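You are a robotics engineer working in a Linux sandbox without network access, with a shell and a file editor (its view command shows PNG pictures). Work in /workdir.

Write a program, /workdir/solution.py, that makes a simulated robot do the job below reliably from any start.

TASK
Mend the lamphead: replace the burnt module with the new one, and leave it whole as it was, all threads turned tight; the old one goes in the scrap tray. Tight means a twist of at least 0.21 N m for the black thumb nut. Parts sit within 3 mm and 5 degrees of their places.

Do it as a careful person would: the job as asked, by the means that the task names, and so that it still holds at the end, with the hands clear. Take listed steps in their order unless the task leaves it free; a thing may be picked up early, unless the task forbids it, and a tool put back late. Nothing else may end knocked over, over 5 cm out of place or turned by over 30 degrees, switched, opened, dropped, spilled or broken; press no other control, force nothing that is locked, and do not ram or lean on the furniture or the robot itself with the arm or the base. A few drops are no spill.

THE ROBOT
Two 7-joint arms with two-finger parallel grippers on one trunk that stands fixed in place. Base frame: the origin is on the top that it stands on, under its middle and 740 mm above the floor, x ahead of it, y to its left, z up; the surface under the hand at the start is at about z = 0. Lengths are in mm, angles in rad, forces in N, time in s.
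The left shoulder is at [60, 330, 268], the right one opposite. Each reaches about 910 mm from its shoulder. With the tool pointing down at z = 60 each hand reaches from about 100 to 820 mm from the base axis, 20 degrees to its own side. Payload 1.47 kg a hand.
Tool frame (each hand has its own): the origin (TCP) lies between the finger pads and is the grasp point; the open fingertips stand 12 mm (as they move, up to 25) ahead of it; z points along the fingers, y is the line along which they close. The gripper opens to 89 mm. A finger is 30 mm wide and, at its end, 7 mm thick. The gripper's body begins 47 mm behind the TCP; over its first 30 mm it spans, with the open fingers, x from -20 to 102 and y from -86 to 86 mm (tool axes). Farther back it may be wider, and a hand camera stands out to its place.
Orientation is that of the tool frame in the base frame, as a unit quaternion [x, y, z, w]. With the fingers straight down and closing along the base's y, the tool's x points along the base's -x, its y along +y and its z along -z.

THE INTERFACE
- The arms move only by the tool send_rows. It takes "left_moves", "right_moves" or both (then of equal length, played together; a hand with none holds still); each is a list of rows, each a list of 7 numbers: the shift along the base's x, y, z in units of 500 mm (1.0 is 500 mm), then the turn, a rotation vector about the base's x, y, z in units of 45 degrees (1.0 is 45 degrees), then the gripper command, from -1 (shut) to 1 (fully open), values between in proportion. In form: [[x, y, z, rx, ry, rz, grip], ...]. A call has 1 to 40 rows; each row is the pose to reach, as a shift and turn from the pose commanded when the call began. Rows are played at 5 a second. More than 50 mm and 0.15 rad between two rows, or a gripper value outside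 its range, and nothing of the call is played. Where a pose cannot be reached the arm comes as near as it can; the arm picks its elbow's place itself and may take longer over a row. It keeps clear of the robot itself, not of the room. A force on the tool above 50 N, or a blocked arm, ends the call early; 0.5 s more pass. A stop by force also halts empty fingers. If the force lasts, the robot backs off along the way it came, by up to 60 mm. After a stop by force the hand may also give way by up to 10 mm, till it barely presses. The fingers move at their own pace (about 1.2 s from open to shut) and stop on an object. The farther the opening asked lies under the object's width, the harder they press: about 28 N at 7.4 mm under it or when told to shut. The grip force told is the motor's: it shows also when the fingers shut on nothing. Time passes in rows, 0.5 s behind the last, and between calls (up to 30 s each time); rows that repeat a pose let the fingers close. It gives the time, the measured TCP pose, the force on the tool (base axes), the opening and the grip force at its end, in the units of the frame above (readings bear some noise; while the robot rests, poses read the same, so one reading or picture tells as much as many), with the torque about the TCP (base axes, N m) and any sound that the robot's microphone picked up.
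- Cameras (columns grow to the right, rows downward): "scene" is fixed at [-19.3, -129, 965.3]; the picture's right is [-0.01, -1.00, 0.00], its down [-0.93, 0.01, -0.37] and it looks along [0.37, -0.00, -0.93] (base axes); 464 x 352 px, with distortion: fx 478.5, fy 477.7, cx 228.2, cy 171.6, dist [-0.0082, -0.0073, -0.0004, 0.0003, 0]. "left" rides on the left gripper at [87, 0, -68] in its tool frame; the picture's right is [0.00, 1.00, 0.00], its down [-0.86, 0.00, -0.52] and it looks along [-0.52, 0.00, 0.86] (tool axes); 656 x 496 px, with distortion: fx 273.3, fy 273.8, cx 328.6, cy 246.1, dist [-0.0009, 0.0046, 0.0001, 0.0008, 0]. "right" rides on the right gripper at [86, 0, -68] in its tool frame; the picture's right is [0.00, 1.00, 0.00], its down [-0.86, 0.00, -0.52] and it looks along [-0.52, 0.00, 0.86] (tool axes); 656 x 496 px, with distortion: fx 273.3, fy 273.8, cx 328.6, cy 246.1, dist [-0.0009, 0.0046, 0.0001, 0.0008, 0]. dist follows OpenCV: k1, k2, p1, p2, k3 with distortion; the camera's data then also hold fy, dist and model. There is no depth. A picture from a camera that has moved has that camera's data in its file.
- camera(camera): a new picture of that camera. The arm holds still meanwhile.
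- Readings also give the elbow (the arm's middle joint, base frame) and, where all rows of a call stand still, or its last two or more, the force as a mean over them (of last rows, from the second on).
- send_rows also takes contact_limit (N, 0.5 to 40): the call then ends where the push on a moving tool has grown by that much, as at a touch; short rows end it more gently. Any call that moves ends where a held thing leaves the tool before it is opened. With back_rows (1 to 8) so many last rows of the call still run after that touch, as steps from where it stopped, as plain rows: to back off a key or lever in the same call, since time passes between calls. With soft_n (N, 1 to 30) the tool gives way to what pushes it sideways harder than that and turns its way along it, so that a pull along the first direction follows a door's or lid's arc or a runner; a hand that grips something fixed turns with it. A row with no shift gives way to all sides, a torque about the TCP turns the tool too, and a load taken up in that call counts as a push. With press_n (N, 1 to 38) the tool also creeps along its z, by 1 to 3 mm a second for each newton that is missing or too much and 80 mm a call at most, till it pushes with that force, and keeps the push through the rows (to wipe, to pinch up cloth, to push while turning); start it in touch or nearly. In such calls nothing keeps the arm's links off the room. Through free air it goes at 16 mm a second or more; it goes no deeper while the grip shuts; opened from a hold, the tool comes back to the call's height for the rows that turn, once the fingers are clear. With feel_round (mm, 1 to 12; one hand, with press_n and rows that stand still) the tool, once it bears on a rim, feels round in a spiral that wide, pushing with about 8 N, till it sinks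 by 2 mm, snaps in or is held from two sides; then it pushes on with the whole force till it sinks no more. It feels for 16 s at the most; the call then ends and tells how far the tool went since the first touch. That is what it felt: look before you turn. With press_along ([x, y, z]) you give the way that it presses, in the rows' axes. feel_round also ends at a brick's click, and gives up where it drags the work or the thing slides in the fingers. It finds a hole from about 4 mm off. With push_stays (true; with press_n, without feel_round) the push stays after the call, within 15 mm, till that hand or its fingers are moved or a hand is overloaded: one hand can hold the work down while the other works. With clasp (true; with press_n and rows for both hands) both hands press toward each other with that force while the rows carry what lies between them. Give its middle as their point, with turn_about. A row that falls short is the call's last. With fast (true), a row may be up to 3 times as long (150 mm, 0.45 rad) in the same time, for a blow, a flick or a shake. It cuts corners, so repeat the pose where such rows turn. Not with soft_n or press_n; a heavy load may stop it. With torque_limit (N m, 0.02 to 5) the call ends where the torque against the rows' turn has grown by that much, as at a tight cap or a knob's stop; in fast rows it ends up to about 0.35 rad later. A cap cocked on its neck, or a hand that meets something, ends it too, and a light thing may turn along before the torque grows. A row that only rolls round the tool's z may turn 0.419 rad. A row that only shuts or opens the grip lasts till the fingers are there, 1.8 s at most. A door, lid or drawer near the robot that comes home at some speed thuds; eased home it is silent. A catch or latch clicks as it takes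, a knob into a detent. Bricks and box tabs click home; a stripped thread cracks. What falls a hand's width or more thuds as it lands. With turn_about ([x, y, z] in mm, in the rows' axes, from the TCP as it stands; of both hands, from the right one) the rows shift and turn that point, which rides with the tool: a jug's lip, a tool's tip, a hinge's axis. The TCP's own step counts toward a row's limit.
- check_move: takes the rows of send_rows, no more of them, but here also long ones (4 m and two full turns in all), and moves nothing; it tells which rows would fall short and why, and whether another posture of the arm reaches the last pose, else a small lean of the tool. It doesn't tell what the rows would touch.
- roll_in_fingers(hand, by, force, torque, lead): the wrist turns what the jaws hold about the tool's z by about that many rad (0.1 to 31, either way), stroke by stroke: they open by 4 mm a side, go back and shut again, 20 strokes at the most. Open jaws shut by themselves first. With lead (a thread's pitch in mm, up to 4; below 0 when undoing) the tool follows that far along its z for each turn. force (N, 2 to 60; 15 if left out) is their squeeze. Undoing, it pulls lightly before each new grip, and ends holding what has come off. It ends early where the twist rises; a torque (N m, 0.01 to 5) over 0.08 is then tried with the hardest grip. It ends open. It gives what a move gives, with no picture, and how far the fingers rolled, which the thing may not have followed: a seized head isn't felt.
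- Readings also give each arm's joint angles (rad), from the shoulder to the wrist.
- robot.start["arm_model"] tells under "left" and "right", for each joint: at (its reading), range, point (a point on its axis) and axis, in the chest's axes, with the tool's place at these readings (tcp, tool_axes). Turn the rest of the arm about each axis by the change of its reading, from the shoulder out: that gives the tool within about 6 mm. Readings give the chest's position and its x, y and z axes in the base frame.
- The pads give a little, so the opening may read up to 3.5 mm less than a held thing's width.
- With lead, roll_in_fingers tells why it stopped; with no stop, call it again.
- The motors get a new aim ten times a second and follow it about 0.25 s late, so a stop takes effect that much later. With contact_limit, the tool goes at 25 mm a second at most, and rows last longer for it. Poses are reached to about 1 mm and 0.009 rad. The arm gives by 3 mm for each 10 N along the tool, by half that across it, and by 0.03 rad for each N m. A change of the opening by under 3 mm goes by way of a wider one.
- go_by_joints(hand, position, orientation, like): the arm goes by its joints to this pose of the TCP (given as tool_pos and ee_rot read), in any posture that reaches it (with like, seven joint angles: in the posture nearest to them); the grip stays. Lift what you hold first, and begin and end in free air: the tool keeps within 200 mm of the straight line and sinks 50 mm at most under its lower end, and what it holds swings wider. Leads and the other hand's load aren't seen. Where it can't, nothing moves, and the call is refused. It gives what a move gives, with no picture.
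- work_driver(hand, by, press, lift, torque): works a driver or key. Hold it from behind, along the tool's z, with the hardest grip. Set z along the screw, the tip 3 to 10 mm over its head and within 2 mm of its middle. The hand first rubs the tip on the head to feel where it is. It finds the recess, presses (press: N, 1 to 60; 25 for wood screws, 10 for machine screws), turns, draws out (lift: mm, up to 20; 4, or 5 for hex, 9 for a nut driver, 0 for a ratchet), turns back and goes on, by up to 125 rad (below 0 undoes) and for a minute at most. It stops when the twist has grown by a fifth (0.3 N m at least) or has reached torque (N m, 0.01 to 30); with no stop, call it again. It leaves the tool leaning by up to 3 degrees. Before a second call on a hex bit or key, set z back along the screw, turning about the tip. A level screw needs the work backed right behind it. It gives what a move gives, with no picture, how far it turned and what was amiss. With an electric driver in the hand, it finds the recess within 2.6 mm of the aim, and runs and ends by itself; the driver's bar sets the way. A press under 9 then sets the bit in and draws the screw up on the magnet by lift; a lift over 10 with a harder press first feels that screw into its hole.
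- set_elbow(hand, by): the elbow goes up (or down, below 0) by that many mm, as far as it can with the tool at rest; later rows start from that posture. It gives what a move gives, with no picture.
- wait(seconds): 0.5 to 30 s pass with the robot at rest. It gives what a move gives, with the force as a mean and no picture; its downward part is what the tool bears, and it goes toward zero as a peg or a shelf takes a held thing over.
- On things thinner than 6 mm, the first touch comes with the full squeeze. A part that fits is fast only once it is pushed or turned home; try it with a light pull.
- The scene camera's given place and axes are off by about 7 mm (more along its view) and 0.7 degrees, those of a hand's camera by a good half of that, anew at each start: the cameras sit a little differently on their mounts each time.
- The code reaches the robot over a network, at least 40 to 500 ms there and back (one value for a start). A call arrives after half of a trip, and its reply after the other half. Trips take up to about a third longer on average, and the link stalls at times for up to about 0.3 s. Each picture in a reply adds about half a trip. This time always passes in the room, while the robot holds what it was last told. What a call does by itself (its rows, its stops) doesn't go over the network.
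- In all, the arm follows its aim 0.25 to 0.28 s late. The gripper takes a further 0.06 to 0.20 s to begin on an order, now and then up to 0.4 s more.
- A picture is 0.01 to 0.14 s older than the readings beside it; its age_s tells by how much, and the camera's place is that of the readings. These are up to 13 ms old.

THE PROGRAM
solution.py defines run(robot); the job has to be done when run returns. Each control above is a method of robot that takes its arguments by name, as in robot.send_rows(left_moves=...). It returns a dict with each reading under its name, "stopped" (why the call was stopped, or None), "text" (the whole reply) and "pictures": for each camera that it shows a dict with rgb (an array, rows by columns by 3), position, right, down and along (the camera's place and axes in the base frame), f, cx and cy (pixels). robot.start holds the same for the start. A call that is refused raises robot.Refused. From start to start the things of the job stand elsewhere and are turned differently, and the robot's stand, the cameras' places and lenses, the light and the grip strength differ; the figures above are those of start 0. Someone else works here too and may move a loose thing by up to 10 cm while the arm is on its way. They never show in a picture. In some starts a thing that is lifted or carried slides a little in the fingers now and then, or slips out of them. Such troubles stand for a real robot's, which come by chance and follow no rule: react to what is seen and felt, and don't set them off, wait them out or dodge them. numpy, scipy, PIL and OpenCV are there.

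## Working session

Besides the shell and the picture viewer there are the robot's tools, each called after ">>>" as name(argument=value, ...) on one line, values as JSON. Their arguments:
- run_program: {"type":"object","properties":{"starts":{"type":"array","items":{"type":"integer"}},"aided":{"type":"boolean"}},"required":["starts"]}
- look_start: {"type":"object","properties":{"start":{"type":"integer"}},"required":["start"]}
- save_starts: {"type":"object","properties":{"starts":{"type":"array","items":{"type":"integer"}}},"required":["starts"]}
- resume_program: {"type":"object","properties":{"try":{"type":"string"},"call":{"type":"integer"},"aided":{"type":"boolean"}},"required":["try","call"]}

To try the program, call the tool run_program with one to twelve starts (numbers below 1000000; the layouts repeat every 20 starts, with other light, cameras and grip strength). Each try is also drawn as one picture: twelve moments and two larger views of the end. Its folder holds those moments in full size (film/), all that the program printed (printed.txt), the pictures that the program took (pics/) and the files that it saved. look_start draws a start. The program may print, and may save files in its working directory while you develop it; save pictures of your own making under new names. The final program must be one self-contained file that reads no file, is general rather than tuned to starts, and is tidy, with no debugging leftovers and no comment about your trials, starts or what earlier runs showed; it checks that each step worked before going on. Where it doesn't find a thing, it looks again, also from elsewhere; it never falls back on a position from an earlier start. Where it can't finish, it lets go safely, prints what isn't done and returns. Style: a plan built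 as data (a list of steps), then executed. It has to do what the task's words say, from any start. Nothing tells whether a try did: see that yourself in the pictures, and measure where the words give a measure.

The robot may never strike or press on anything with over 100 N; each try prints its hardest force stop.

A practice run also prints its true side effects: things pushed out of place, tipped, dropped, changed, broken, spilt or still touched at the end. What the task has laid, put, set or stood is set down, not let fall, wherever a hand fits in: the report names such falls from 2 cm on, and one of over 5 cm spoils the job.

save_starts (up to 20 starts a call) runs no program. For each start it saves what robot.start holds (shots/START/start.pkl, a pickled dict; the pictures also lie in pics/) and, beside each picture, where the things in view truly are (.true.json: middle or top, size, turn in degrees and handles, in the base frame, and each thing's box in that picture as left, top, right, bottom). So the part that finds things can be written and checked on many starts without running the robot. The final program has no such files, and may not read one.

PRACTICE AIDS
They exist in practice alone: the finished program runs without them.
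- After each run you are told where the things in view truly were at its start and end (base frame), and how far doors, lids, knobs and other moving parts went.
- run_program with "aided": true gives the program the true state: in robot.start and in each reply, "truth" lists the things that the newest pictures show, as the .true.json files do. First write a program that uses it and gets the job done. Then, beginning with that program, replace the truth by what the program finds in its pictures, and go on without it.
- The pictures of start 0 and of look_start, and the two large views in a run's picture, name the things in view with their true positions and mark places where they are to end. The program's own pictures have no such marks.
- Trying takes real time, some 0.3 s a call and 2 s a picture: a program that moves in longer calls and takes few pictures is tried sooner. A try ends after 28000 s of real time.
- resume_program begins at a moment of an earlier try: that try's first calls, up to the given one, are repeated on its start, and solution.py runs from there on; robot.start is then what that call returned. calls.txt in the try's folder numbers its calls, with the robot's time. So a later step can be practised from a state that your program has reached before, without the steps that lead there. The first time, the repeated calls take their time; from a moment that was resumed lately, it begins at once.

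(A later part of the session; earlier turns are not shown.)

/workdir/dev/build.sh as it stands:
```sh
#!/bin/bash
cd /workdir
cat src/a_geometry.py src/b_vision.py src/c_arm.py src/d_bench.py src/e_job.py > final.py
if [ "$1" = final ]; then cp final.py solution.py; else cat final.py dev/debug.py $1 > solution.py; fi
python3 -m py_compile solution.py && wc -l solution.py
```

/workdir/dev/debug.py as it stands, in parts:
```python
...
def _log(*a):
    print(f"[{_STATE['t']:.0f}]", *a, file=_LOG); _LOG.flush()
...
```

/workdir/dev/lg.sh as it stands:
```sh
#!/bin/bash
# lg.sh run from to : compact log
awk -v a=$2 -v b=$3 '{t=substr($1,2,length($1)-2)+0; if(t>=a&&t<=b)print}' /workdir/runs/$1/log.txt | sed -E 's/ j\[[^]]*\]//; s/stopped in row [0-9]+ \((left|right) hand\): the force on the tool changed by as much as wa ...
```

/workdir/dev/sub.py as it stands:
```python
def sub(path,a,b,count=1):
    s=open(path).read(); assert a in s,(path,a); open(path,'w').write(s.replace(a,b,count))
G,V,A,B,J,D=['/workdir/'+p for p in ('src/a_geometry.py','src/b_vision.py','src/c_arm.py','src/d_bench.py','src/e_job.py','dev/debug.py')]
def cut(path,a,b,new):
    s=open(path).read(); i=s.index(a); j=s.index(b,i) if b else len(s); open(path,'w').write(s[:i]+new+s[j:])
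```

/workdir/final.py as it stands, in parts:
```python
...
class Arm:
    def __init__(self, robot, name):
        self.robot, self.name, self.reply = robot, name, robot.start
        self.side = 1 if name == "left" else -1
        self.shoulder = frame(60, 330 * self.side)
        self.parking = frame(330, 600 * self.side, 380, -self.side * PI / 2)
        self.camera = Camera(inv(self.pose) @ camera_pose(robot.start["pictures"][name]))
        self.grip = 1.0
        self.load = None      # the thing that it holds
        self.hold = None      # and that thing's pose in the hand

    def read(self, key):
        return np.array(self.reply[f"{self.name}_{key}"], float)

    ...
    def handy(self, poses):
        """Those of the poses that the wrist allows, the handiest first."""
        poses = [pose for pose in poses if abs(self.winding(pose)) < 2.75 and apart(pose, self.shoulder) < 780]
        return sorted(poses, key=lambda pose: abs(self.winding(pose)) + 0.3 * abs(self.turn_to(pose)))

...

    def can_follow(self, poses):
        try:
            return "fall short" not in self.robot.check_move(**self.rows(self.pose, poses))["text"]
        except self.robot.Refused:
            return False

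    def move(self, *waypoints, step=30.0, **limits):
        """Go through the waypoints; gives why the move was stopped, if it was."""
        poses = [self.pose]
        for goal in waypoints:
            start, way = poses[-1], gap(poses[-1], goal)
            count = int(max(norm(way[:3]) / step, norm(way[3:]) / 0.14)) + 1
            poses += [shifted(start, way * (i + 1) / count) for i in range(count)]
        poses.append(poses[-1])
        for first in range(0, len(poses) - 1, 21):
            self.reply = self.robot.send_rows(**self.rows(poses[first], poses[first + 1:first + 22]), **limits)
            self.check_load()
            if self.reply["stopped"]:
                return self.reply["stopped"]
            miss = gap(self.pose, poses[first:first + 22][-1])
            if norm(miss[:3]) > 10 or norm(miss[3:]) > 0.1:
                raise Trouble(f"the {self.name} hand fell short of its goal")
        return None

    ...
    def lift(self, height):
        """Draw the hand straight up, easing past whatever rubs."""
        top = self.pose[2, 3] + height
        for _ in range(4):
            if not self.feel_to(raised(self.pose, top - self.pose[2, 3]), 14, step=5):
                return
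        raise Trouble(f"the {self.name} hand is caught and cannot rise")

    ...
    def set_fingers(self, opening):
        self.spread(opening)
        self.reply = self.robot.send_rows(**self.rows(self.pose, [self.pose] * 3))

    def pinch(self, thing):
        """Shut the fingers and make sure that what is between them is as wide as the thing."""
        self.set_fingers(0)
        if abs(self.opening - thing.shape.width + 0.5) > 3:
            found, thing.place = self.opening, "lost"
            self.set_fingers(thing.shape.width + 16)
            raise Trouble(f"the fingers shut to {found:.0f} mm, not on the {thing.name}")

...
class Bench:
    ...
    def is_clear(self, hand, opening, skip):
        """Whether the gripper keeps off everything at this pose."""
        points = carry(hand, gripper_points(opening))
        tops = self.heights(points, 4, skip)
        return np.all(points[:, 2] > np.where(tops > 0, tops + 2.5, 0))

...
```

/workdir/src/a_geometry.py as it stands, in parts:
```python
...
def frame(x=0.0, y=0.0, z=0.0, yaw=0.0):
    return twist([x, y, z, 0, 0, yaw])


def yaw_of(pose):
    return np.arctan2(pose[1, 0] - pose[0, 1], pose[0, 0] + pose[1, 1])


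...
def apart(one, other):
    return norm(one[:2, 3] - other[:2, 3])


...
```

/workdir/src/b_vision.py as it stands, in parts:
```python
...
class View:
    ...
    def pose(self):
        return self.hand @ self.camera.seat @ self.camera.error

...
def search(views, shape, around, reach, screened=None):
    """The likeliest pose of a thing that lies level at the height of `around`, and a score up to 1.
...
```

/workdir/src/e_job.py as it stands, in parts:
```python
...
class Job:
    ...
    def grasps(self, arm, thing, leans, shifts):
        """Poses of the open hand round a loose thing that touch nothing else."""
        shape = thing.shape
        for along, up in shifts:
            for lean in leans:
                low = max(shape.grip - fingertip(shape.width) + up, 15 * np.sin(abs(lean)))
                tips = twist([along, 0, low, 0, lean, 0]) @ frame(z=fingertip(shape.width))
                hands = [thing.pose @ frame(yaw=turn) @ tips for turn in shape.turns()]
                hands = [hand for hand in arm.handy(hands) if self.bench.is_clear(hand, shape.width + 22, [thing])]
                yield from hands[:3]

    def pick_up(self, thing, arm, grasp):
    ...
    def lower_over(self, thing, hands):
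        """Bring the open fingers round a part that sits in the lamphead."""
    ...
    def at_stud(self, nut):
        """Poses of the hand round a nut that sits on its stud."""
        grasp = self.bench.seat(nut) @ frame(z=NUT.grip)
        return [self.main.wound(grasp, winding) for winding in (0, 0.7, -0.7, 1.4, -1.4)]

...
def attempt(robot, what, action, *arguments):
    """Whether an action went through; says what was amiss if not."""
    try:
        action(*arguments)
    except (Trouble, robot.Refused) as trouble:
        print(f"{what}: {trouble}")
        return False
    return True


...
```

```bash
cd /workdir; cat > /tmp/e6.py <<'EOF'
exec(open('/workdir/dev/sub.py').read())
sub(A,'''        self.hold = None      # and that thing's pose in the hand
''','''        self.hold = None      # and that thing's pose in the hand
        self.misses = []      # goals of which it fell short
''')
sub(A,'''            if norm(miss[:3]) > 10 or norm(miss[3:]) > 0.1:
''','''            if norm(miss[:3]) > 10 or norm(miss[3:]) > 0.1:
                self.misses.append(poses[-1])
''')
sub(A,'''    def can_follow(self, poses):''','''    def has_missed(self, pose):
        """Whether the arm has fallen short before with its wrist about here."""
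        return any(apart(pose @ frame(z=100), miss @ frame(z=100)) < 10 for miss in self.misses)

    def can_follow(self, poses):''')
sub(J,'''                hands = [hand for hand in arm.handy(hands) if self.bench.is_clear(hand, shape.width + 22, [thing])]
                yield from hands[:3]
''','''                hands = [hand for hand in arm.handy(hands) if not arm.has_missed(hand)]
                yield from [hand for hand in hands if self.bench.is_clear(hand, shape.width + 22, [thing])][:3]
''')
sub(J,'except (Trouble, robot.Refused) as trouble:','except (Trouble, ValueError, robot.Refused) as trouble:')
EOF
python3 /tmp/e6.py; cat > dev/x_torque.py <<'EOF'

def _twist_test(job, name):
    arm, nut = job.main, job.things[name]
    def true_yaw():
        T = [t for t in arm.robot.camera(camera=arm.name)["truth"] if "nut" in t["name"] and np.hypot(*(np.array(t["centre"][:2]) - arm.pose[:2, 3])) < 10]
        return T[0]["yaw"] if T else None
    def turn(by):
        row = [0, 0, 0, 0, 0, by / (PI / 4), -1]
        arm.reply = arm.robot.send_rows(**{arm.name + "_moves": [row] * 3})
        _log("   twist", round(by, 4), round(np.degrees(yaw_of(arm.pose)), 2), arm.read("wrist_torque")[2], [arm.reply[k] for k in arm.reply if "sound" in k])
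        return arm.read("wrist_torque")[2]
    out = name
    for way, limit in ((-1, 0.25), (1, 0.9)):
        job.lower_over(nut, job.at_stud(nut)); arm.pinch(nut)
        y0, series = true_yaw(), []
        for i in range(45):
            series.append(abs(turn(way * 0.004)))
            if np.mean(series[-2:]) > limit: break
        out += f" | {'tighter' if way < 0 else 'looser'}: {len(series)} steps, peak {max(series):.2f} last {np.mean(series[-3:]):.2f} nut yaw {y0} -> {true_yaw()}"
        arm.set_fingers(46); arm.lift(25)
    print(out)
PLAN = [p for p in PLAN if p[0].startswith(("find", "measure", "choose")) or "first nut" in p[0]]
PLAN += [("twist mine", _twist_test, "first nut"), ("twist as found", _twist_test, "second nut")]
EOF
dev/build.sh dev/x_torque.py
```

```text
1614 solution.py
```

>>> run_program(starts=[12,2], aided=true)

```text
start 12: the program ran to its end; ended at 874 s after 323 calls; force stops 0; side effects: none; picture: runs/024_start12/film.png
truly, at the start (base frame, mm): module middle [300.0, -56.0, 51.0], turned -90.0 degrees; module middle [300.0, -100.0, 51.0], turned -90.0 degrees; module middle [446.0, -295.0, 6.0], turned 158.0 degrees; reflector block middle [300.0, -100.0, 64.0], turned -90.0 degrees; lens plate middle [300.0, -100.0, 77.0], turned -90.0 degrees; lamp hood middle [300.0, -100.0, 84.0], turned -90.0 degrees; black thumb nut middle [300.0, -20.0, 99.0], turned -90.0 degrees; black thumb nut middle [300.0, -180.0, 99.0], turned -90.0 degrees; burnt module middle [300.0, -144.0, 51.0], turned -90.0 degrees; scrap top [420.0, 170.0, 4.0], turned -90.0 degrees; lamphead leaflet middle [605.0, -175.0, 133.0], turned -83.0 degrees; scrap tray middle [420.0, 170.0, 15.0], turned -90.0 degrees
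truly, at the end (base frame, mm): module middle [300.0, -56.0, 51.0], turned -90.0 degrees; module middle [300.0, -100.0, 51.0], turned -90.0 degrees; module middle [446.0, -295.0, 6.0], turned 158.0 degrees; reflector block middle [300.0, -100.0, 64.0], turned -90.0 degrees; lens plate middle [300.0, -100.0, 77.0], turned -90.0 degrees; lamp hood middle [300.0, -100.0, 84.0], turned -90.0 degrees; black thumb nut middle [300.0, -20.0, 99.0], turned -105.0 degrees; black thumb nut middle [300.0, -180.0, 99.0], turned -91.0 degrees; burnt module middle [300.0, -144.0, 51.0], turned -90.0 degrees; scrap top [420.0, 170.0, 4.0], turned -90.0 degrees; lamphead leaflet middle [605.0, -175.0, 133.0], turned -83.0 degrees; scrap tray middle [420.0, 170.0, 15.0], turned -90.0 degrees
first nut | tighter: 9 steps, peak 0.34 last 0.21 nut yaw -115.0 -> -116.0 | looser: 45 steps, peak 0.32 last 0.12 nut yaw -116.0 -> -105.0
second nut | tighter: 45 steps, peak 0.12 last 0.06 nut yaw -90.0 -> -100.0 | looser: 45 steps, peak 0.10 last 0.05 nut yaw -100.0 -> -91.0
Done: the lamphead is mended, both nuts are tight and the burnt module is in the scrap tray.

start 2: the program ran to its end; ended at 928 s after 400 calls; force stops 0; side effects: none; picture: runs/024_start2/film.png
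truly, at the start (base frame, mm): module middle [250.0, 144.0, 51.0], turned -90.0 degrees; module middle [250.0, 100.0, 51.0], turned -90.0 degrees; module middle [352.0, -165.0, 6.0], turned 109.0 degrees; reflector block middle [250.0, 100.0, 64.0], turned -90.0 degrees; lens plate middle [250.0, 100.0, 77.0], turned -90.0 degrees; lamp hood middle [250.0, 100.0, 84.0], turned -90.0 degrees; black thumb nut middle [250.0, 180.0, 99.0], turned -90.0 degrees; black thumb nut middle [250.0, 20.0, 99.0], turned -90.0 degrees; burnt module middle [250.0, 56.0, 51.0], turned -90.0 degrees; scrap top [366.0, 32.0, 4.0], turned -112.0 degrees; lamphead leaflet middle [570.0, 45.0, 133.0], turned -94.0 degrees; scrap tray middle [366.0, 32.0, 15.0], turned -112.0 degrees
truly, at the end (base frame, mm): module middle [250.0, 144.0, 51.0], turned -90.0 degrees; module middle [250.0, 100.0, 51.0], turned -90.0 degrees; module middle [352.0, -165.0, 6.0], turned 109.0 degrees; reflector block middle [250.0, 100.0, 64.0], turned -90.0 degrees; lens plate middle [250.0, 100.0, 77.0], turned -90.0 degrees; lamp hood middle [250.0, 100.0, 84.0], turned -90.0 degrees; black thumb nut middle [250.0, 180.0, 99.0], turned 14.0 degrees; black thumb nut middle [250.0, 20.0, 99.0], turned -92.0 degrees; burnt module middle [250.0, 56.0, 51.0], turned -90.0 degrees; scrap top [366.0, 32.0, 4.0], turned -112.0 degrees; scrap tray middle [366.0, 32.0, 15.0], turned -112.0 degrees; lamphead leaflet middle [570.0, 45.0, 133.0], turned -94.0 degrees
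[453] screw the first nut on: the first nut does not go onto its stud
first nut | tighter: 17 steps, peak 0.32 last 0.23 nut yaw 2.0 -> 2.0 | looser: 45 steps, peak 0.32 last 0.08 nut yaw 2.0 -> 13.0
second nut | tighter: 45 steps, peak 0.12 last 0.07 nut yaw -90.0 -> -100.0 | looser: 45 steps, peak 0.10 last 0.04 nut yaw -100.0 -> -92.0
Done: the lamphead is mended, both nuts are tight and the burnt module is in the scrap tray.
```

```bash
cd /workdir; for s in 12 2; do awk '/===== twist mine/{f=1} /===== twist as/{f=0} f' runs/024_start$s/log.txt | grep "   twist" | awk '{printf "%s%s ", ($3!=p?"\n"$3": ":""), $5; p=$3} END{print ""}'; done; grep -h "   twist" runs/024_*/log.txt | grep -vc "\[\]$"; dev/lg.sh 024_start2 395 500 165 | grep -v "search\|None  @" 
```

```text
-0.004: -0.02 0.28 0.11 0.1 0.17 0.21 0.12 0.34 0.17 
0.004: 0.08 -0.28 -0.06 -0.26 -0.1 -0.09 -0.2 -0.2 -0.07 -0.01 -0.23 -0.21 -0.12 0.06 -0.32 -0.14 -0.07 -0.12 -0.11 -0.3 -0.18 -0.06 -0.01 -0.18 -0.19 0.08 -0.08 0.1 -0.21 -0.13 -0.08 -0.18 -0.15 -0.09 -0.04 -0.15 -0.1 -0.15 0.04 -0.1 0.04 -0.11 -0.12 -0.1 -0.13 

-0.004: 0.01 0.14 0.18 -0.17 0.23 -0.05 -0.06 0.03 0.05 0.17 0.14 0.14 0.15 0.25 0.08 0.28 0.32 
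0.004: -0.16 0.0 -0.13 -0.09 -0.12 0.02 -0.14 -0.02 -0.32 0.0 -0.22 -0.08 -0.07 -0.14 -0.04 -0.14 -0.18 -0.32 0.02 -0.13 -0.23 -0.03 -0.11 -0.14 -0.15 -0.18 -0.22 -0.13 -0.26 -0.15 -0.05 -0.29 0.09 0.01 -0.18 -0.07 -0.08 -0.09 0.09 -0.14 -0.21 -0.08 0.03 -0.19 -0.02 
0
[402] move (250.8,179.4,122.4 y141.8 l-0.4,0.5) -> TOUCH  @(250.8,179.5,130.2 y141.9 l-0.1,0.3) op28.8 F[0.2, 1, 0.9]
[412] move (250.9,180.3,122.4 y141.8 l-0.4,0.5) -> TOUCH  @(250.6,179.9,130.2 y141.9 l-0.5,0.5) op28.8 F[-0.2, -0.3, 0.5]
[421] move (250.7,178.5,122.4 y141.8 l-0.4,0.5) -> TOUCH  @(250.6,178.9,130.6 y141.7 l-0.3,0.2) op28.8 F[-0.1, 0.4, 0.6]
[428] move (249.9,179.6,122.4 y141.8 l-0.4,0.5) -> TOUCH  @(249.3,179.3,130.3 y141.8 l-0.3,0.2) op28.8 F[-1.2, -0.1, 0.1]
[438] move (251.7,179.3,122.4 y141.8 l-0.4,0.5) -> TOUCH  @(251.1,179.6,130.7 y141.8 l-0.3,0.2) op28.8 F[-0.5, 0, 0.6]
[446] move (251.1,181.2,122.4 y141.8 l-0.4,0.5) -> TOUCH  @(250.9,180.6,130.7 y141.7 l-0.3,0.2) op28.8 F[-0.9, -0.1, 0]
[452] move (250.5,177.6,122.4 y141.8 l-0.4,0.5) -> TOUCH  @(250,178.3,130.9 y141.7 l-0.2,0.3) op28.8 F[-0.6, 1.5, 0.4]
[453] !!!!! screw the first nut on the first nut does not go onto its stud
[453] ===== free the hands
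[462] move (380.6,179.4,24.4 y150.0 l-0.4,0.5) -> TOUCH  @(380.7,178.4,27.8 y150.3 l-0.4,0.5) op28.8 F[0.9, -0.5, -0.1]
[465] look 24 (381,179.6,80.1 y150.3 l-0.4,0.6) nut[381, 179, 9]y46.0t0
[465] refine [view24] dark (380.9,179.7,0.0 y90.3) . 10 False -> [(380.9,178.3,-0.0 y90.3) 1.00] 
[465] ===== screw the first nut on
[467] look 25 (380.9,178.9,69.9 y150.3 l-0.1,-0.1) nut[381, 179, 9]y46.0t0
[467] refine [view25] dark (379.7,179.1,0.0 y90.3) . 10 False -> [(380.7,178.4,-0.0 y90.3) 1.00] 
[474] look 26 (380.6,179.1,28.0 y150.3 l-0.1,-0.1) nut[381, 179, 9]y45.0t0
[474] refine [view26] dark (381,178.9,0.0 y150.3) . -> [(380.1,179.4,0.0 y150.3) 0.94] 
[474] check_hold . -> True  hold(0.5,-0,-28.0 y-60.0 l-0.1,0.1)
[480] look 27 (249.7,180.4,149.0 y141.7 l-0,-0.3) nut[250, 181, 130]y37.0t0
[480] refine [view27] dark (249.2,180.8,121.0 y141.7 l0,-0.1) . -> [(249.2,180.8,120.7 y141.7 l0,-0.1) 0.91] 
[480] refine [view27] dark (249.2,180.8,111.0 y141.7 l0,-0.1) . -> [(249.2,180.8,120.7 y141.7 l0,-0.1) 0.91] 
[480] check_hold . -> True  hold(0.5,0,-28.3 y-60.0 l-0.1,0.1)
[489] move (250.7,179.7,122.3 y141.8 l-0.1,-0.1) -> TOUCH  @(250.7,179.8,130.2 y141.7 l0.1,0.1) op28.7 F[-0.8, 0.9, 1.1]
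[493] move (250.8,180.6,122.3 y141.8 l-0.1,-0.1) -> TOUCH  @(249.9,180.2,125.5 y142.3 l0.4,0.0) op28.7 F[-4, -3.7, 1.2]
```

```bash
cd /workdir; cat > /tmp/n1.py <<'EOF'
import glob,re
for run in sorted(glob.glob('/workdir/runs/02[234]_*')):
    out=run[-11:].replace('_start',' ');on=False;hz=None;seq=[];rolls=[]
    for l in open(run+'/log.txt'):
        if '=====' in l:
            if on and seq: out+=' | '+' '.join(seq)+f' r{sum(rolls):.1f}'
            on='screw the' in l and 'nut on' in l;seq=[];rolls=[]
        elif on:
            m=re.search(r'hold\(([-\d.]+),([-\d.]+),([-\d.]+)',l)
            if m: hz=float(m.group(3))
            m=re.search(r'move \w+ \([-\d.]+,[-\d.]+,([-\d.]+).*@\([-\d.]+,[-\d.]+,([-\d.]+).*F\[([-\d.]+), ([-\d.]+), ([-\d.]+)',l)
            if m and 'changed by as much' in l and float(m.group(2))>110 and not rolls: seq.append(f"{float(m.group(2))+hz:.1f}"+('*' if abs(float(m.group(3)))+abs(float(m.group(4)))>3 else ''))
            m=re.search(r' roll .*-> \[([\d.]+)',l)
            if m: rolls.append(float(m.group(1)))
    print(out)
EOF
python3 /tmp/n1.py
```

```text
022 20 | 97.5 r38.1 | 97.1 r38.1
022 22 | 97.6 r38.1 | 102.2 97.4 r38.1
022 23 | 97.5 r37.4 | 97.6 r38.1
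022 25 | 97.7 r37.4 | 97.5 r37.7
022 26 | 102.3 97.8 r38.1 | 97.3 r37.8
022 27 | 97.1 r37.4 | 97.5 r38.0
022 28 | 97.5 r38.1 | 102.0 97.5* r38.0
022 29 | 97.3 r38.1 | 97.3 r38.1
022 32 | 97.5 r37.8 | 97.0 r37.9
022 39 | 97.6 r37.3 | 97.3 r38.4
023 21 | 97.4 r37.8 | 97.6 r38.1
023 24 | 97.2 r38.1 | 101.8 97.2 r38.1
023 30 | 102.1 97.1 r37.4 | 97.4 r37.5
023 31 | 97.6 r38.1 | 97.5 r38.1
023 33 | 97.5 r38.0 | 97.5 r37.4
023 34 | 97.4 r38.0 | 97.1 r38.3
023 35 | 97.4 r38.1 | 97.4 r38.1
023 36 | 97.5 r38.1 | 102.3 97.4* r38.1
023 37 | 97.4 r38.1 | 97.4 r37.9
023 38 | 96.2 r37.8 | 97.1 r38.1
023 42 | 97.1 r38.1 | 97.0 r38.1
023 43 | 101.8 r38.1 | 97.0 r38.1
024 12 | 97.4 r37.8
/024 2 | 101.8 101.8 102.2 101.9 102.3 102.3 102.5 r0.0 | 101.9 97.2* r38.1
```

```bash
cd /workdir; ls; cat dev/build.sh; wc -l src/*; cat src/e_job.py
```

```text
__pycache__
dev
final.py
pics
runs
shots
solution.py
src
start0
#!/bin/bash
cd /workdir
cat src/a_geometry.py src/b_vision.py src/c_arm.py src/d_bench.py src/e_job.py > final.py
if [ "$1" = final ]; then cp final.py solution.py; else cat final.py dev/debug.py $1 > solution.py; fi
python3 -m py_compile solution.py && wc -l solution.py
  189 src/a_geometry.py
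  265 src/b_vision.py
  189 src/c_arm.py
  210 src/d_bench.py
  655 src/e_job.py
 1508 total

# ---------------------------------------------------------------- the job

class Job:
    def __init__(self, robot):
        self.arms = [Arm(robot, "left"), Arm(robot, "right")]
        self.main, self.helper = self.arms
        self.bench = Bench()
        self.things = self.bench.things
        self.survey_shifts = cycle((0, 40, -40))

    # ---- getting about

    def travel(self, arm, goal, hover=0.0):
        """Go to the height `hover` over the goal, if there is a way there and on to the goal itself."""
        for _, route in self.bench.routes(arm, raised(goal, hover))[:4]:
            if arm.can_follow(route + [goal, raised(goal, HOVER + 20)] * bool(hover)):
                arm.go(*route, step=24 if arm.load else 36)
                if arm.elbow_sags:
                    arm.raise_elbow()
                return True
        return False

    def approach(self, arm, goals, hover=0.0):
        """Travel to the first of the goals that is in reach; gives that goal."""
        for goal in goals:
            self.park(self.helper if arm is self.main else self.main)
            if self.travel(arm, goal, hover):
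                return goal
        return None

    def reach(self, arm, goals, what, hover=0.0):
        goal = self.approach(arm, goals, hover)
        if goal is None:
            raise Trouble(f"the {arm.name} hand finds no way to {what}")
        return goal

    def park(self, arm):
        """Move a hand up and aside, out of the other's way."""
        if norm(gap(arm.pose, arm.parking)[:3]) > 20 and not self.travel(arm, arm.parking):
            arm.go(upright(arm.pose, arm.parking[2, 3]))
            if not self.travel(arm, arm.parking):
                arm.go_by_joints(arm.parking)

    # ---- looking

    def look_at(self, arm, pose, height, aside=0.0):
        """A picture of a place from about this height; aside turns the hand from its handiest heading."""
        radius = np.clip(apart(pose, arm.shoulder), 270, 590)
        stand = arm.shoulder @ frame(yaw=arm.bearing(pose)) @ frame(radius, 0, height)
        stand[0, 3] = max(stand[0, 3], 190)
        first = np.clip(arm.winding(arm.pose), -1.4, 1.4) + aside
        windings = [wrap(first + more, 4.6) for more in (0, -0.8, 0.8, -1.6, 1.6)]
        self.reach(arm, (arm.wound(stand, w) @ frame(x=25) for w in windings), "a view")
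        return arm.look()

    def sight(self, thing, view, reach):
        """Whether the view shows the thing lying flat near its last place; if so, its pose is renewed."""
        shape = thing.shape
        pose, score = upright(thing.pose, 0), 1.0
        if shape is not ON_EDGE:
            pose, score = search([view], shape, pose, reach, self.bench.screen([thing]))
        if score > 0.45:
            pose, score = refine_level([view], shape, pose)
        if score > 0.45:
            thing.pose = pose
        return score > 0.45

    def likeliest(self, thing, shape, views, around, reach, rejected=()):
        """The best match for a thing that shows this shape, on the table or on top of something."""
        screen = self.bench.screen([thing])

        def screened(eye, points):
            return np.any([screen(eye, points)] + [norm(points[..., :2] - pose[:2, 3], axis=-1) < 25 for pose in rejected], 0)

        floors = (0, 15, 35, 65, 95) if shape.is_plate else (0, 12.5) if shape.core else (0,)
        matches = [search(views, shape, upright(around, z), reach, screened) for z in floors]
        return max(matches, key=lambda match: match[1] - match[0][2, 3] / 600)

    def measure(self, thing, views, around):
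        """Whether close views show the thing, in any of its guises; if so, its pose is renewed."""
        fits = []
        for shape in thing.guises:
            pose, score = self.likeliest(thing, shape, views, around, 60 if shape.is_plate else 10)
            pose, support = refine_resting(views, shape, pose) if score > 0.3 and shape is not TRAY else (pose, score)
            fits.append((score * support * (pose[2, 3] > -2.5), shape, pose))
        quality, shape, pose = max(fits, key=lambda fit: fit[0])
        if quality > 0.3:
            thing.place, thing.shape, thing.pose = "table", shape, facing_top(views, pose) if shape is ON_EDGE else pose
        return quality > 0.3

    def seek(self, thing, arm):
        """Look for a loose thing round its last place, ever more widely; tells whether it was found."""
        rejected = []
        if not arm.load:
            arm.spread(89)
        for height, reach in ((170, 130), (220, 170), (260, 210), (260, 250), (300, 290), (300, 290)):
            view = self.look_at(arm, thing.pose, height, 1.5)
            pose, score = max((self.likeliest(thing, shape, [view], thing.pose, reach, rejected)
                               for shape in thing.guises if shape is not ON_EDGE), key=lambda match: match[1])
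            if score > 0.35:
                if self.measure(thing, [self.look_at(arm, pose, 130 + max(pose[2, 3], 20), 1.5) for _ in range(3)], pose):
                    return True
                rejected.append(pose)
        return False

    def find(self, thing, arm):
        if not self.seek(thing, arm):
            raise Trouble(f"the {thing.name} is nowhere to be seen")

    def retrace(self, thing):
        """Find a part that has got away: on the table, or else back on its seat if it was near there."""
        seat = self.bench.seat(thing)
        threaded = apart(thing.pose, seat) < 4 and seat[2, 3] + 1 < thing.pose[2, 3] < STUD_TOP - 3 and thing.shape.is_plate
        if threaded or not self.seek(thing, self.main):
            if apart(thing.pose, seat) > 120:
                raise Trouble(f"the {thing.name} is nowhere to be seen")
            thing.place, thing.shape, thing.pose = "lamp", thing.guises[0], seat

    def check_hold(self, arm, resting=False):
        """Measure how the load sits in the hand: while it rests, how far along; when lifted, how far it has slid down."""
        shape, view = arm.load.shape.held_mark or arm.load.shape, arm.look()
        spread = (4, 0.1, 5, 0.002, 0.1, 0.003) if shape.is_plate else (4 if resting else 0.2, 0.01, 0.05 if resting else 5, 1e-5, 1e-5, 1e-5)
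        square = frame(*arm.hold[:3, 3]) @ twist([0, 0, 0, *carry(frame(yaw=yaw_of(arm.hold)), lean_of(arm.hold))])
        pose, support = max((refine([view], shape, raised(view.hand @ square, -drop), spread, reach=16)
                             for drop in (0, 10)[:2 - resting]), key=lambda fit: round(fit[1] * 5))
        if support > 0.35:
            arm.hold = inv(view.hand) @ pose @ inv(square) @ arm.hold
            arm.check_load()
        return support > 0.35

    # ---- picking up and setting down

    def grasps(self, arm, thing, leans, shifts):
        """Poses of the open hand round a loose thing that touch nothing else."""
        shape = thing.shape
        for along, up in shifts:
            for lean in leans:
                low = max(shape.grip - fingertip(shape.width) + up, 15 * np.sin(abs(lean)))
                tips = twist([along, 0, low, 0, lean, 0]) @ frame(z=fingertip(shape.width))
                hands = [thing.pose @ frame(yaw=turn) @ tips for turn in shape.turns()]
                hands = [hand for hand in arm.handy(hands) if not arm.has_missed(hand)]
                yield from [hand for hand in hands if self.bench.is_clear(hand, shape.width + 22, [thing])][:3]

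    def pick_up(self, thing, arm, grasp):
        """Go down round a loose thing, shut the fingers on it and lift it a little."""
        arm.settle(raised(grasp, 22), 0.7)
        if arm.feel_to(grasp, 4):
            thing.place = "lost"
            raise Trouble(f"the fingers met something beside the {thing.name}")
        if arm.pose[2, 3] > grasp[2, 3] + 0.8:
            arm.feel_to(grasp, 4)
        arm.close_on(thing)
        if thing.shape is thing.guises[0]:
            self.check_hold(arm, resting=True)
        arm.lift(12)

    def take(self, thing, arm, leans=(0,), shifts=((0, 0),)):
        """Pick a loose thing up; False where this hand cannot get at it."""
        shape = thing.shape
        for _ in range(5):
            arm.spread(shape.width + 22)
            grasp = self.approach(arm, self.grasps(arm, thing, leans, shifts), HOVER)
            if grasp is None:
                return False
            expected = thing.pose
            if lies_flat(expected) and not self.sight(thing, arm.look(), 110):
                self.find(thing, arm)
                if thing.shape is not shape:
                    break
            elif apart(expected, thing.pose) < 8 and abs(yaw_of(inv(expected) @ thing.pose)) < 0.15:
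                self.pick_up(thing, arm, thing.pose @ inv(expected) @ grasp)
                return True
        raise Trouble(f"the {thing.name} does not keep its place")

    def hand_over(self, thing, taker):
        """Move a thing that the taker cannot grasp squarely to a place where it can."""
        giver = self.helper if taker is self.main else self.main
        leans = (0.25, -0.25, 0.45, -0.45)
        alongs = (0, 35, -35, 65, -65) if thing.shape.is_plate else (0, 7, -7)
        shifts = [(along, up) for up in (0, 3.5) for along in alongs]
        for arm, manner in ((taker, (0,)), (giver, (0,)), (taker, leans), (giver, leans)):
            if self.take(thing, arm, manner, shifts):
                return self.lay_aside(arm, taker)
        raise Trouble(f"neither hand can get at the {thing.name}")

    def turn_over(self, thing):
        """Give a toppled module a quarter turn: grasp it leaning one way and set it down leaning the other."""
        arm = self.main
        arm.spread(thing.shape.width + 22)
        for grasp, shape, pose in self.bench.tippings(arm, thing, thing.pose):
            if self.approach(arm, [grasp], HOVER) is not None:
                self.pick_up(thing, arm, grasp)
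                thing.shape, arm.hold = shape, inv(grasp) @ pose
                arm.check_load()
                return self.lay_aside(arm, arm)
        self.hand_over(thing, arm)

    def fetch(self, thing, arm):
        """Get a loose thing squarely into this hand."""
        if thing.place == "lost":
            self.retrace(thing)
        if thing.place == "lamp":
            return self.unscrew(thing) if thing.shape is NUT else self.lift_off(thing)
        for _ in range(6):
            if thing.shape is not thing.guises[0]:
                self.turn_over(thing)
            elif lies_flat(thing.pose) and self.take(thing, arm):
                return
            else:
                self.hand_over(thing, arm)
        raise Trouble(f"the {arm.name} hand cannot get at the {thing.name}")

    def set_down(self, arm, hand, place):
        """Lower the load by touch to where it should rest, and let go of it there."""
        thing, floor = arm.load, TRAY_FLOOR if place == "tray" else 0
        on_fingertips = floor + fingertip(arm.opening)
        arm.settle(raised(hand, arm.pose[2, 3] - hand[2, 3]), 1.5)
        arm.feel_to(raised(hand, max(-4, on_fingertips - 1.5 - hand[2, 3])), 3, step=3)
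        if arm.pose[2, 3] > max(hand[2, 3], on_fingertips) + 8:
            if place == "table":
                self.bench.block(hand, thing.shape)
            raise Trouble(f"the {thing.name} met something on the way down")
        arm.release(place)
        thing.pose = upright(thing.pose, floor)
        arm.go(raised(arm.pose, HOVER + 10))

    def lay_aside(self, arm, taker):
        """Set the load down on the table: a nut at its end of the rest if that is free, all else on any free place."""
        thing, bench, hands = arm.load, self.bench, []
        if thing.shape is NUT and not bench.heights(bench.rest_for(thing)[None, :3, 3], 30).any():
            hands = arm.handy([bench.rest_for(thing) @ frame(yaw=turn) @ inv(arm.hold) for turn in NUT.turns()])
            hands = [hand for hand in hands if bench.is_clear(hand, NUT.width + 24, [thing])][:4]
        hand = self.approach(arm, hands, hover=20)
        if hand is None:
            hand = self.reach(arm, bench.spots(arm, taker), f"a free place for the {thing.name}", hover=20)
        spot = hand @ arm.hold
        if thing.shape.is_plate:
            self.check_hold(arm)
        self.set_down(arm, spot @ inv(arm.hold), "table")
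        if not self.sight(thing, arm.look(), 60):
            self.find(thing, arm)

    def check_rest(self):
        """Whether the nuts lie ready as a rest for a plate; one that has strayed is laid back."""
        arm, bench = self.main, self.bench
        view = self.look_at(arm, bench.rest, 180)
        for nut in bench.nuts:
            if nut.place == "lost" or not self.sight(nut, view, 110):
                self.find(nut, arm)
        for nut in bench.nuts:
            if apart(nut.pose, bench.rest_for(nut)) > 8:
                self.fetch(nut, arm)
                self.lay_aside(arm, arm)
        return all(apart(nut.pose, bench.rest_for(nut)) < 8 for nut in bench.nuts)

    def grip_deeper(self, arm):
        """Lay a plate across the two nuts for a moment, so that the fingers can take it with more than their tips."""
        thing = arm.load
        hand = self.approach(arm, self.bench.over_rest(arm), hover=20)
        if hand is None:
            return
        lying = hand @ arm.hold
        self.check_hold(arm)
        hand = lying @ inv(arm.hold)
        arm.settle(raised(hand, 12), 1.0)
        if arm.feel_to(raised(hand, -5), 3) and abs(self.underside() - NUT.height) < 4:
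            arm.release("table")
            thing.pose = upright(thing.pose, NUT.height)
            arm.feel_to(upright(arm.pose, NUT.height + thing.shape.grip - UNDERCUT), 4)
            arm.close_on(thing)
            self.check_hold(arm, resting=True)
        arm.lift(15)

    # ---- at the lamphead

    def lower_over(self, thing, hands):
        """Bring the open fingers round a part that sits in the lamphead."""
        arm = self.main
        arm.spread(thing.shape.width + (16 if thing.shape is NUT else 24))
        grasp = self.reach(arm, hands, f"the {thing.name}", hover=20)
        arm.settle(raised(grasp, 20), 0.5)
        if arm.feel_to(grasp, 5):
            raise Trouble(f"the fingers met something beside the {thing.name}")

    def across_lamp(self, poses):
        """Of a part's poses, those at which the fingers close across the lamphead."""
        return [pose for pose in poses if abs(np.sin(yaw_of(pose) - yaw_of(self.bench.lamp))) < 0.5]

    def lift_off(self, thing):
        arm = self.main
< truncated lines 313-374 >
...ND) for view in views)], 0)
        bare = ~ndimage.binary_opening(~bare)
        leaflet, score = find_leaflet(GROUND, bare)
        back = GROUND[bare.mean(1) > 0.2, 0, 0].max(initial=600)
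        bench.fixtures = [(frame(back + WALL.length / 2), WALL)] + [(leaflet, LEAFLET)] * int(score > 0.7)
        for name, z in (("hood", self.things["hood"].seat[1]), ("scrap tray", 0), ("new module", 0)):
            thing = self.things[name]
            pose, score = search(views, thing.shape, frame(350, 0, z, -PI / 2), 620, bench.screen([thing]) if not z else None)
            if score < 0.35:
                raise Trouble(f"the {name} is nowhere to be seen")
            thing.pose = pose
            if z:
                bench.set_lamp(pose)
        bench.bare = bare | (bench.heights(GROUND, 30) > 0)
        module = self.things["new module"].pose
        self.main, self.helper = sorted(self.arms, key=lambda arm: apart(arm.shoulder, bench.lamp) + 0.1 * apart(arm.shoulder, module))

    def measure_lamp(self):
        """Find the lamphead's exact pose, and the camera's error with it, from views all round the hood."""
        arm, hood = self.main, self.things["hood"]
        arm.spread(89)
        views = []
        wide = [frame(60 * (-1) ** (i // 2), 0, 200, i * PI / 4) for i in range(8)]
        close = [frame(0, 0, 150 if i % 2 else 112, i * PI / 2) for i in range(4)]
        for stands, order in ((wide, 1), (close, -1)):
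            hands = [self.bench.lamp @ stand for stand in stands]
            for hand in sorted(arm.handy(hands), key=lambda hand: order * arm.winding(hand)):
                if self.approach(arm, [hand]) is not None:
                    views.append(arm.look())
            if len(views) < 4:
                raise Trouble("too few views of the lamphead are in reach")
            pose, support = refine_level(views, HOOD, hood.pose, reach=16, calibrate=True)
            if support < 0.6:
                raise Trouble("the hood's outline does not fit the pictures")
            self.bench.set_lamp(pose)
        arm.camera.doubt = 0.01

    def choose_rest(self):
        """Pick the place for the nuts: close to the lamphead, and with room for the plates in easy reach of it."""
        bench, hood, rated = self.bench, self.things["hood"], []
        bench.rest = None
        for cost, rest in bench.places(hood, self.main, self.main, 0, count=30):
            bench.rest = rest
            if all(apart(bench.rest_for(nut), self.main.shoulder) > FOLDED + 15 for nut in bench.nuts):
                costs = [cost for cost, _ in bench.places(hood, self.main, self.main, 0, count=20)]
                rated.append((cost + apart(rest, bench.lamp) + 3 * np.mean(costs or [1000]), rest))
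        if not rated:
            raise Trouble("there is no room on the table")
        bench.rest = min(rated, key=lambda rating: rating[0])[1]

    def remove(self, name):
        """Take a nut or a plate off the lamphead and lay it on the table."""
        thing = self.things[name]
        if thing.place == "lost":
            self.retrace(thing)
        if thing.place != "table":
            self.fetch(thing, self.main)
            self.lay_aside(self.main, self.main)
        elif not lies_flat(thing.pose):
            self.hand_over(thing, self.main)

    def nest_brightness(self):
        """How white the tops of the three modules are."""
        arm, lamp = self.main, self.bench.lamp
        arm.spread(70)
        self.reach(arm, arm.handy([lamp @ frame(z=150, yaw=yaw) @ frame(x=45) for yaw in np.arange(4) * PI / 2]), "a view of the modules")
        view = arm.look()
        rim = np.array([(x, y, NEST_FLOOR + MODULE.height) for x in (-13, 0, 13) for y in (-13, 0, 13) if x or y])
        return [np.median(view.sample(view.measure("white"), carry(lamp @ frame(x), rim))) for x in NESTS]

    def spot_burnt(self):
        whiteness = self.nest_brightness()
        darkest, second = np.sort(whiteness)[:2]
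        if darkest > 0.2 or second < 0.5:
            raise Trouble("the modules do not show which one is burnt")
        burnt = self.things["burnt module"]
        burnt.seat = self.things["new module"].seat = (NESTS[int(np.argmin(whiteness))], NEST_FLOOR)
        burnt.pose = self.bench.seat(burnt)

    def over_tray_floor(self, view, pose):
        """Whether the view shows the scrap tray all round this place."""
        value, seen = overhead(view, TRAY.tone, carry(upright(pose, TRAY_FLOOR), disc(60).outline()[0]))
        return seen.sum() > 8 and np.mean(value[seen] > 0.3) > 0.7

    def lies_in_tray(self, view):
        """Whether the view shows the burnt module in the scrap tray."""
        tray = self.things["scrap tray"].pose
        pose, score = search([view], SCRAPPED, upright(tray, TRAY_FLOOR), 40,
                             lambda eye, points: TRAY.depth(*np.moveaxis(carry(inv(tray), points), -1, 0)[:2]) > 0)
        return score > 0.3 and self.over_tray_floor(view, pose)

    def scrap(self, name):
        """Take the burnt module out and set it down in the scrap tray."""
        thing, tray = self.things[name], self.things["scrap tray"]
        if thing.place == "lost" and apart(thing.pose, tray.pose) < 150:
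            nearest = min(self.arms, key=lambda arm: apart(arm.shoulder, tray.pose))
            self.find(tray, nearest)
            if self.lies_in_tray(self.look_at(nearest, tray.pose, 110)):
                thing.place, thing.pose = "tray", tray.pose
                return
        for arm in (self.main, self.helper):
            if self.main.load:
                self.lay_aside(self.main, arm)
            self.fetch(thing, arm)
            for _ in range(3):
                floors = [tray.pose @ frame(z=TRAY_FLOOR, yaw=turn) @ inv(arm.hold) for turn in np.arange(8) * PI / 4]
                hand = self.approach(arm, arm.handy(floors)[:3], hover=50)
                if hand is None:
                    break
                if self.over_tray_floor(arm.look(), tray.pose):
                    self.set_down(arm, hand, "tray")
                    if self.lies_in_tray(arm.look()):
                        return
                    thing.place = "lost"
                    raise Trouble(f"the {name} is not to be seen in the tray")
                self.find(tray, arm)
        raise Trouble("neither hand can get at the scrap tray")

    def nest(self, name):
        """Set the new module into the empty nest."""
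        arm, thing = self.main, self.things[name]
        self.remove(name)
        self.fetch(thing, arm)
        hands = [self.bench.seat(thing) @ frame(yaw=turn) @ inv(arm.hold) for turn in MODULE.turns()]
        seats = [hand @ arm.hold for hand in arm.handy(self.across_lamp(hands))]
        seat = self.bring_over_seat(thing, seats, NEST_FLOOR + MODULE.height)
        hand = seat @ inv(arm.hold)
        arm.settle(raised(hand, MODULE.height + 4))
        on_fingertips = NEST_RIM + fingertip(MODULE.width)

        def is_down(slack):
            return self.underside() < NEST_FLOOR + slack or arm.pose[2, 3] < on_fingertips + 0.7

        arm.feel_to(raised(hand, on_fingertips - 3.5 - hand[2, 3]), 4, step=2.5)
        if not is_down(1.5) and self.underside() < NEST_RIM + 3:
            arm.move(arm.pose, press_n=8, feel_round=3)
        if not is_down(2.5):
            raise Trouble(f"the {name} does not go down into its nest")
        arm.release("lamp")
        thing.pose = seat
        arm.lift(35)
        thing.pose, support = refine_level([arm.look()], MODULE, seat)
        if support < 0.45 or apart(thing.pose, seat) > 1.8 or abs(yaw_of(inv(seat) @ thing.pose)) > 0.06:
            raise Trouble(f"the {name} does not sit squarely in its nest")

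    def stack(self, name):
        """Thread a plate onto the two studs and lower it to its seat, if it can be the way round it was."""
        arm, thing = self.main, self.things[name]
        self.remove(name)
        ready = self.check_rest()
        self.fetch(thing, arm)
        if ready:
            self.grip_deeper(arm)
        seats = [self.bench.seat(thing) @ frame(yaw=turn) for turn in thing.shape.turns()]
        seat = self.bring_over_seat(thing, [seat for seat in seats if arm.handy([seat @ inv(arm.hold)])], STUD_TOP)
        for along, across in ((0, 0), (0, 0), (1.2, 0), (-1.2, 0), (0, 1.2), (0, -1.2)):
            hand = seat @ frame(along, across) @ inv(arm.hold)
            arm.settle(raised(hand, STUD_TOP + 4 - thing.seat[1]))
            arm.feel_to(raised(hand, STUD_TOP - 8 - thing.seat[1]), 9, step=2)
            height = STUD_TOP + 1
            while thing.seat[1] + 0.8 < self.underside() < height - 2.5:
                height = self.underside()
                arm.feel_to(raised(arm.pose, thing.seat[1] - 3 - height), 9)
            if self.underside() < thing.seat[1] + 2.2:
                arm.release("lamp")
                thing.pose = seat
                return arm.lift(18)
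            arm.lift(STUD_TOP + 14 - self.underside())
            if not self.check_hold(arm):
                break
        raise Trouble(f"the {name} does not go onto the studs")

    def start_nut(self, nut):
        """Set a nut onto the beginning of its stud's thread."""
        arm = self.main
        self.fetch(nut, arm)
        seat = self.bring_over_seat(nut, [hand @ arm.hold for hand in self.at_stud(nut)], STUD_TOP)
        over = upright(self.bench.seat(nut), STUD_TOP + 3) @ frame(yaw=yaw_of(seat) - yaw_of(self.bench.lamp))
        for along, across in ((0, 0), (0.9, 0), (-0.9, 0), (0, 0.9), (0, -0.9), (1.8, 0), (-1.8, 0)):
            hand = over @ frame(along, across) @ inv(arm.hold)
            arm.settle(hand, 0.3)
            arm.feel_to(raised(hand, -13), 5, step=1.5)
            if self.underside() < STUD_TOP - 4.5:
                nut.place, nut.pose, arm.load = "lamp", upright(over, self.underside()), None
                return
            arm.lift(hand[2, 3] - arm.pose[2, 3])
        raise Trouble(f"the {nut.name} does not go onto its stud")

    def screw_on(self, name):
        """Put a nut on its stud and turn it down until it is tight on the hood."""
        arm, nut = self.main, self.things[name]
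        self.remove(name)
        self.start_nut(nut)
        left, stopped = (STUD_TOP - 4 - nut.seat[1]) / THREAD_PITCH * 2 * PI, ""
        for _ in range(7):
            rolled, stopped = arm.roll(float(np.clip(left, 1, 31)), TIGHT)
            left -= rolled
            if stopped or left < 0.5:
                break
        if "torque" not in stopped:
            raise Trouble(f"the {name} did not come tight ({stopped or 'the twist never rose'})")
        arm.lift(25)
        self.unwind(arm)
        seat = self.bench.seat(nut)
        nut.pose, support = refine([arm.look()], NUT, raised(seat, 1), (0.2, 0.2, 4, 1e-5, 1e-5, 1e-5), reach=12)
        if support < 0.35 or nut.pose[2, 3] > seat[2, 3] + 2.5:
            raise Trouble(f"the {name} has stopped short of the hood")

    def check_tight(self, name):
        """Try a nut once more: it must bear the full twist without turning on."""
        arm, nut = self.main, self.things[name]
        self.lower_over(nut, self.at_stud(nut))
        for _ in range(3):
            rolled, stopped = arm.roll(1.5, TIGHT)
            if "torque" in stopped and rolled < 0.25:
                arm.lift(25)
                return self.unwind(arm)
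        raise Trouble(f"the {name} does not bear the twist")

    def inspect(self):
        """See that the hood sits in its place."""
        hood = self.things["hood"]
        self.main.spread(89)
        views = [self.look_at(self.main, hood.pose, 190, aside) for aside in (0, 1.5)]
        pose, support = refine(views, HOOD, self.bench.seat(hood), (3, 3, 3, 1e-5, 0.03, 0.05))
        miss = gap(self.bench.seat(hood), pose)
        if support < 0.6 or norm(miss[:3]) > 2.5 or norm(miss[3:]) > 0.04:
            raise Trouble("the hood does not sit in its place")

    def clear_hands(self):
        for arm in self.arms:
            self.park(arm)

    # ---- after trouble

    def recover(self):
        """Get the hands free of the work, and empty, so that the step can begin anew."""
        for arm in self.arms:
            if not arm.load and arm.opening < NUT.width + 4:
                arm.set_fingers(NUT.width + 16)
            on_lamp = arm.load and self.bench.heights(arm.pose[None, :3, 3], 20)[0] > 50
            height = max(20, STUD_TOP + 10 - (arm.pose @ arm.hold)[2, 3]) if on_lamp else 25
            if arm.pose[2, 3] < 150 and arm.can_follow([raised(arm.pose, height)]):
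                arm.lift(height)
            if arm.load:
                self.lay_aside(arm, self.main)

    def let_go(self):
        """Put down whatever is held where it is, and move the hands off."""
        for arm in self.arms:
            if arm.load:
                arm.feel_to(raised(arm.pose, -(arm.pose @ arm.hold)[2, 3] - 5), 3)
                arm.release("lost")
        self.clear_hands()


PLAN = [
    ("find the things on the table", Job.survey),
    ("measure the lamphead", Job.measure_lamp),
    ("choose a place for the nuts", Job.choose_rest),
    ("unscrew the first nut", Job.remove, "first nut"),
    ("unscrew the second nut", Job.remove, "second nut"),
    ("take the hood off", Job.remove, "hood"),
    ("take the lens plate off", Job.remove, "lens plate"),
    ("take the reflector off", Job.remove, "reflector"),
    ("tell which module is burnt", Job.spot_burnt),
    ("put the burnt module in the scrap tray", Job.scrap, "burnt module"),
    ("set the new module in", Job.nest, "new module"),
    ("put the reflector back", Job.stack, "reflector"),
    ("put the lens plate back", Job.stack, "lens plate"),
    ("put the hood back", Job.stack, "hood"),
    ("screw the first nut on", Job.screw_on, "first nut"),
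    ("screw the second nut on", Job.screw_on, "second nut"),
    ("check that the first nut is tight", Job.check_tight, "first nut"),
    ("check that the second nut is tight", Job.check_tight, "second nut"),
    ("look the lamphead over", Job.inspect),
    ("move the hands clear", Job.clear_hands),
]
ATTEMPTS = 6


def attempt(robot, what, action, *arguments):
    """Whether an action went through; says what was amiss if not."""
    try:
        action(*arguments)
    except (Trouble, ValueError, robot.Refused) as trouble:
        print(f"{what}: {trouble}")
        return False
    return True


def run(robot):
    job = Job(robot)
    for number, (what, step, *arguments) in enumerate(PLAN):
        for _ in range(ATTEMPTS):
            if attempt(robot, what, step, job, *arguments):
                break
            any(attempt(robot, "free the hands", job.recover) for _ in range(3))
        else:
            attempt(robot, "let go", job.let_go)
            print("Not done: " + "; ".join(what for what, *_ in PLAN[number:]))
            return
    print("Done: the lamphead is mended, both nuts are tight and the burnt module is in the scrap tray.")
```

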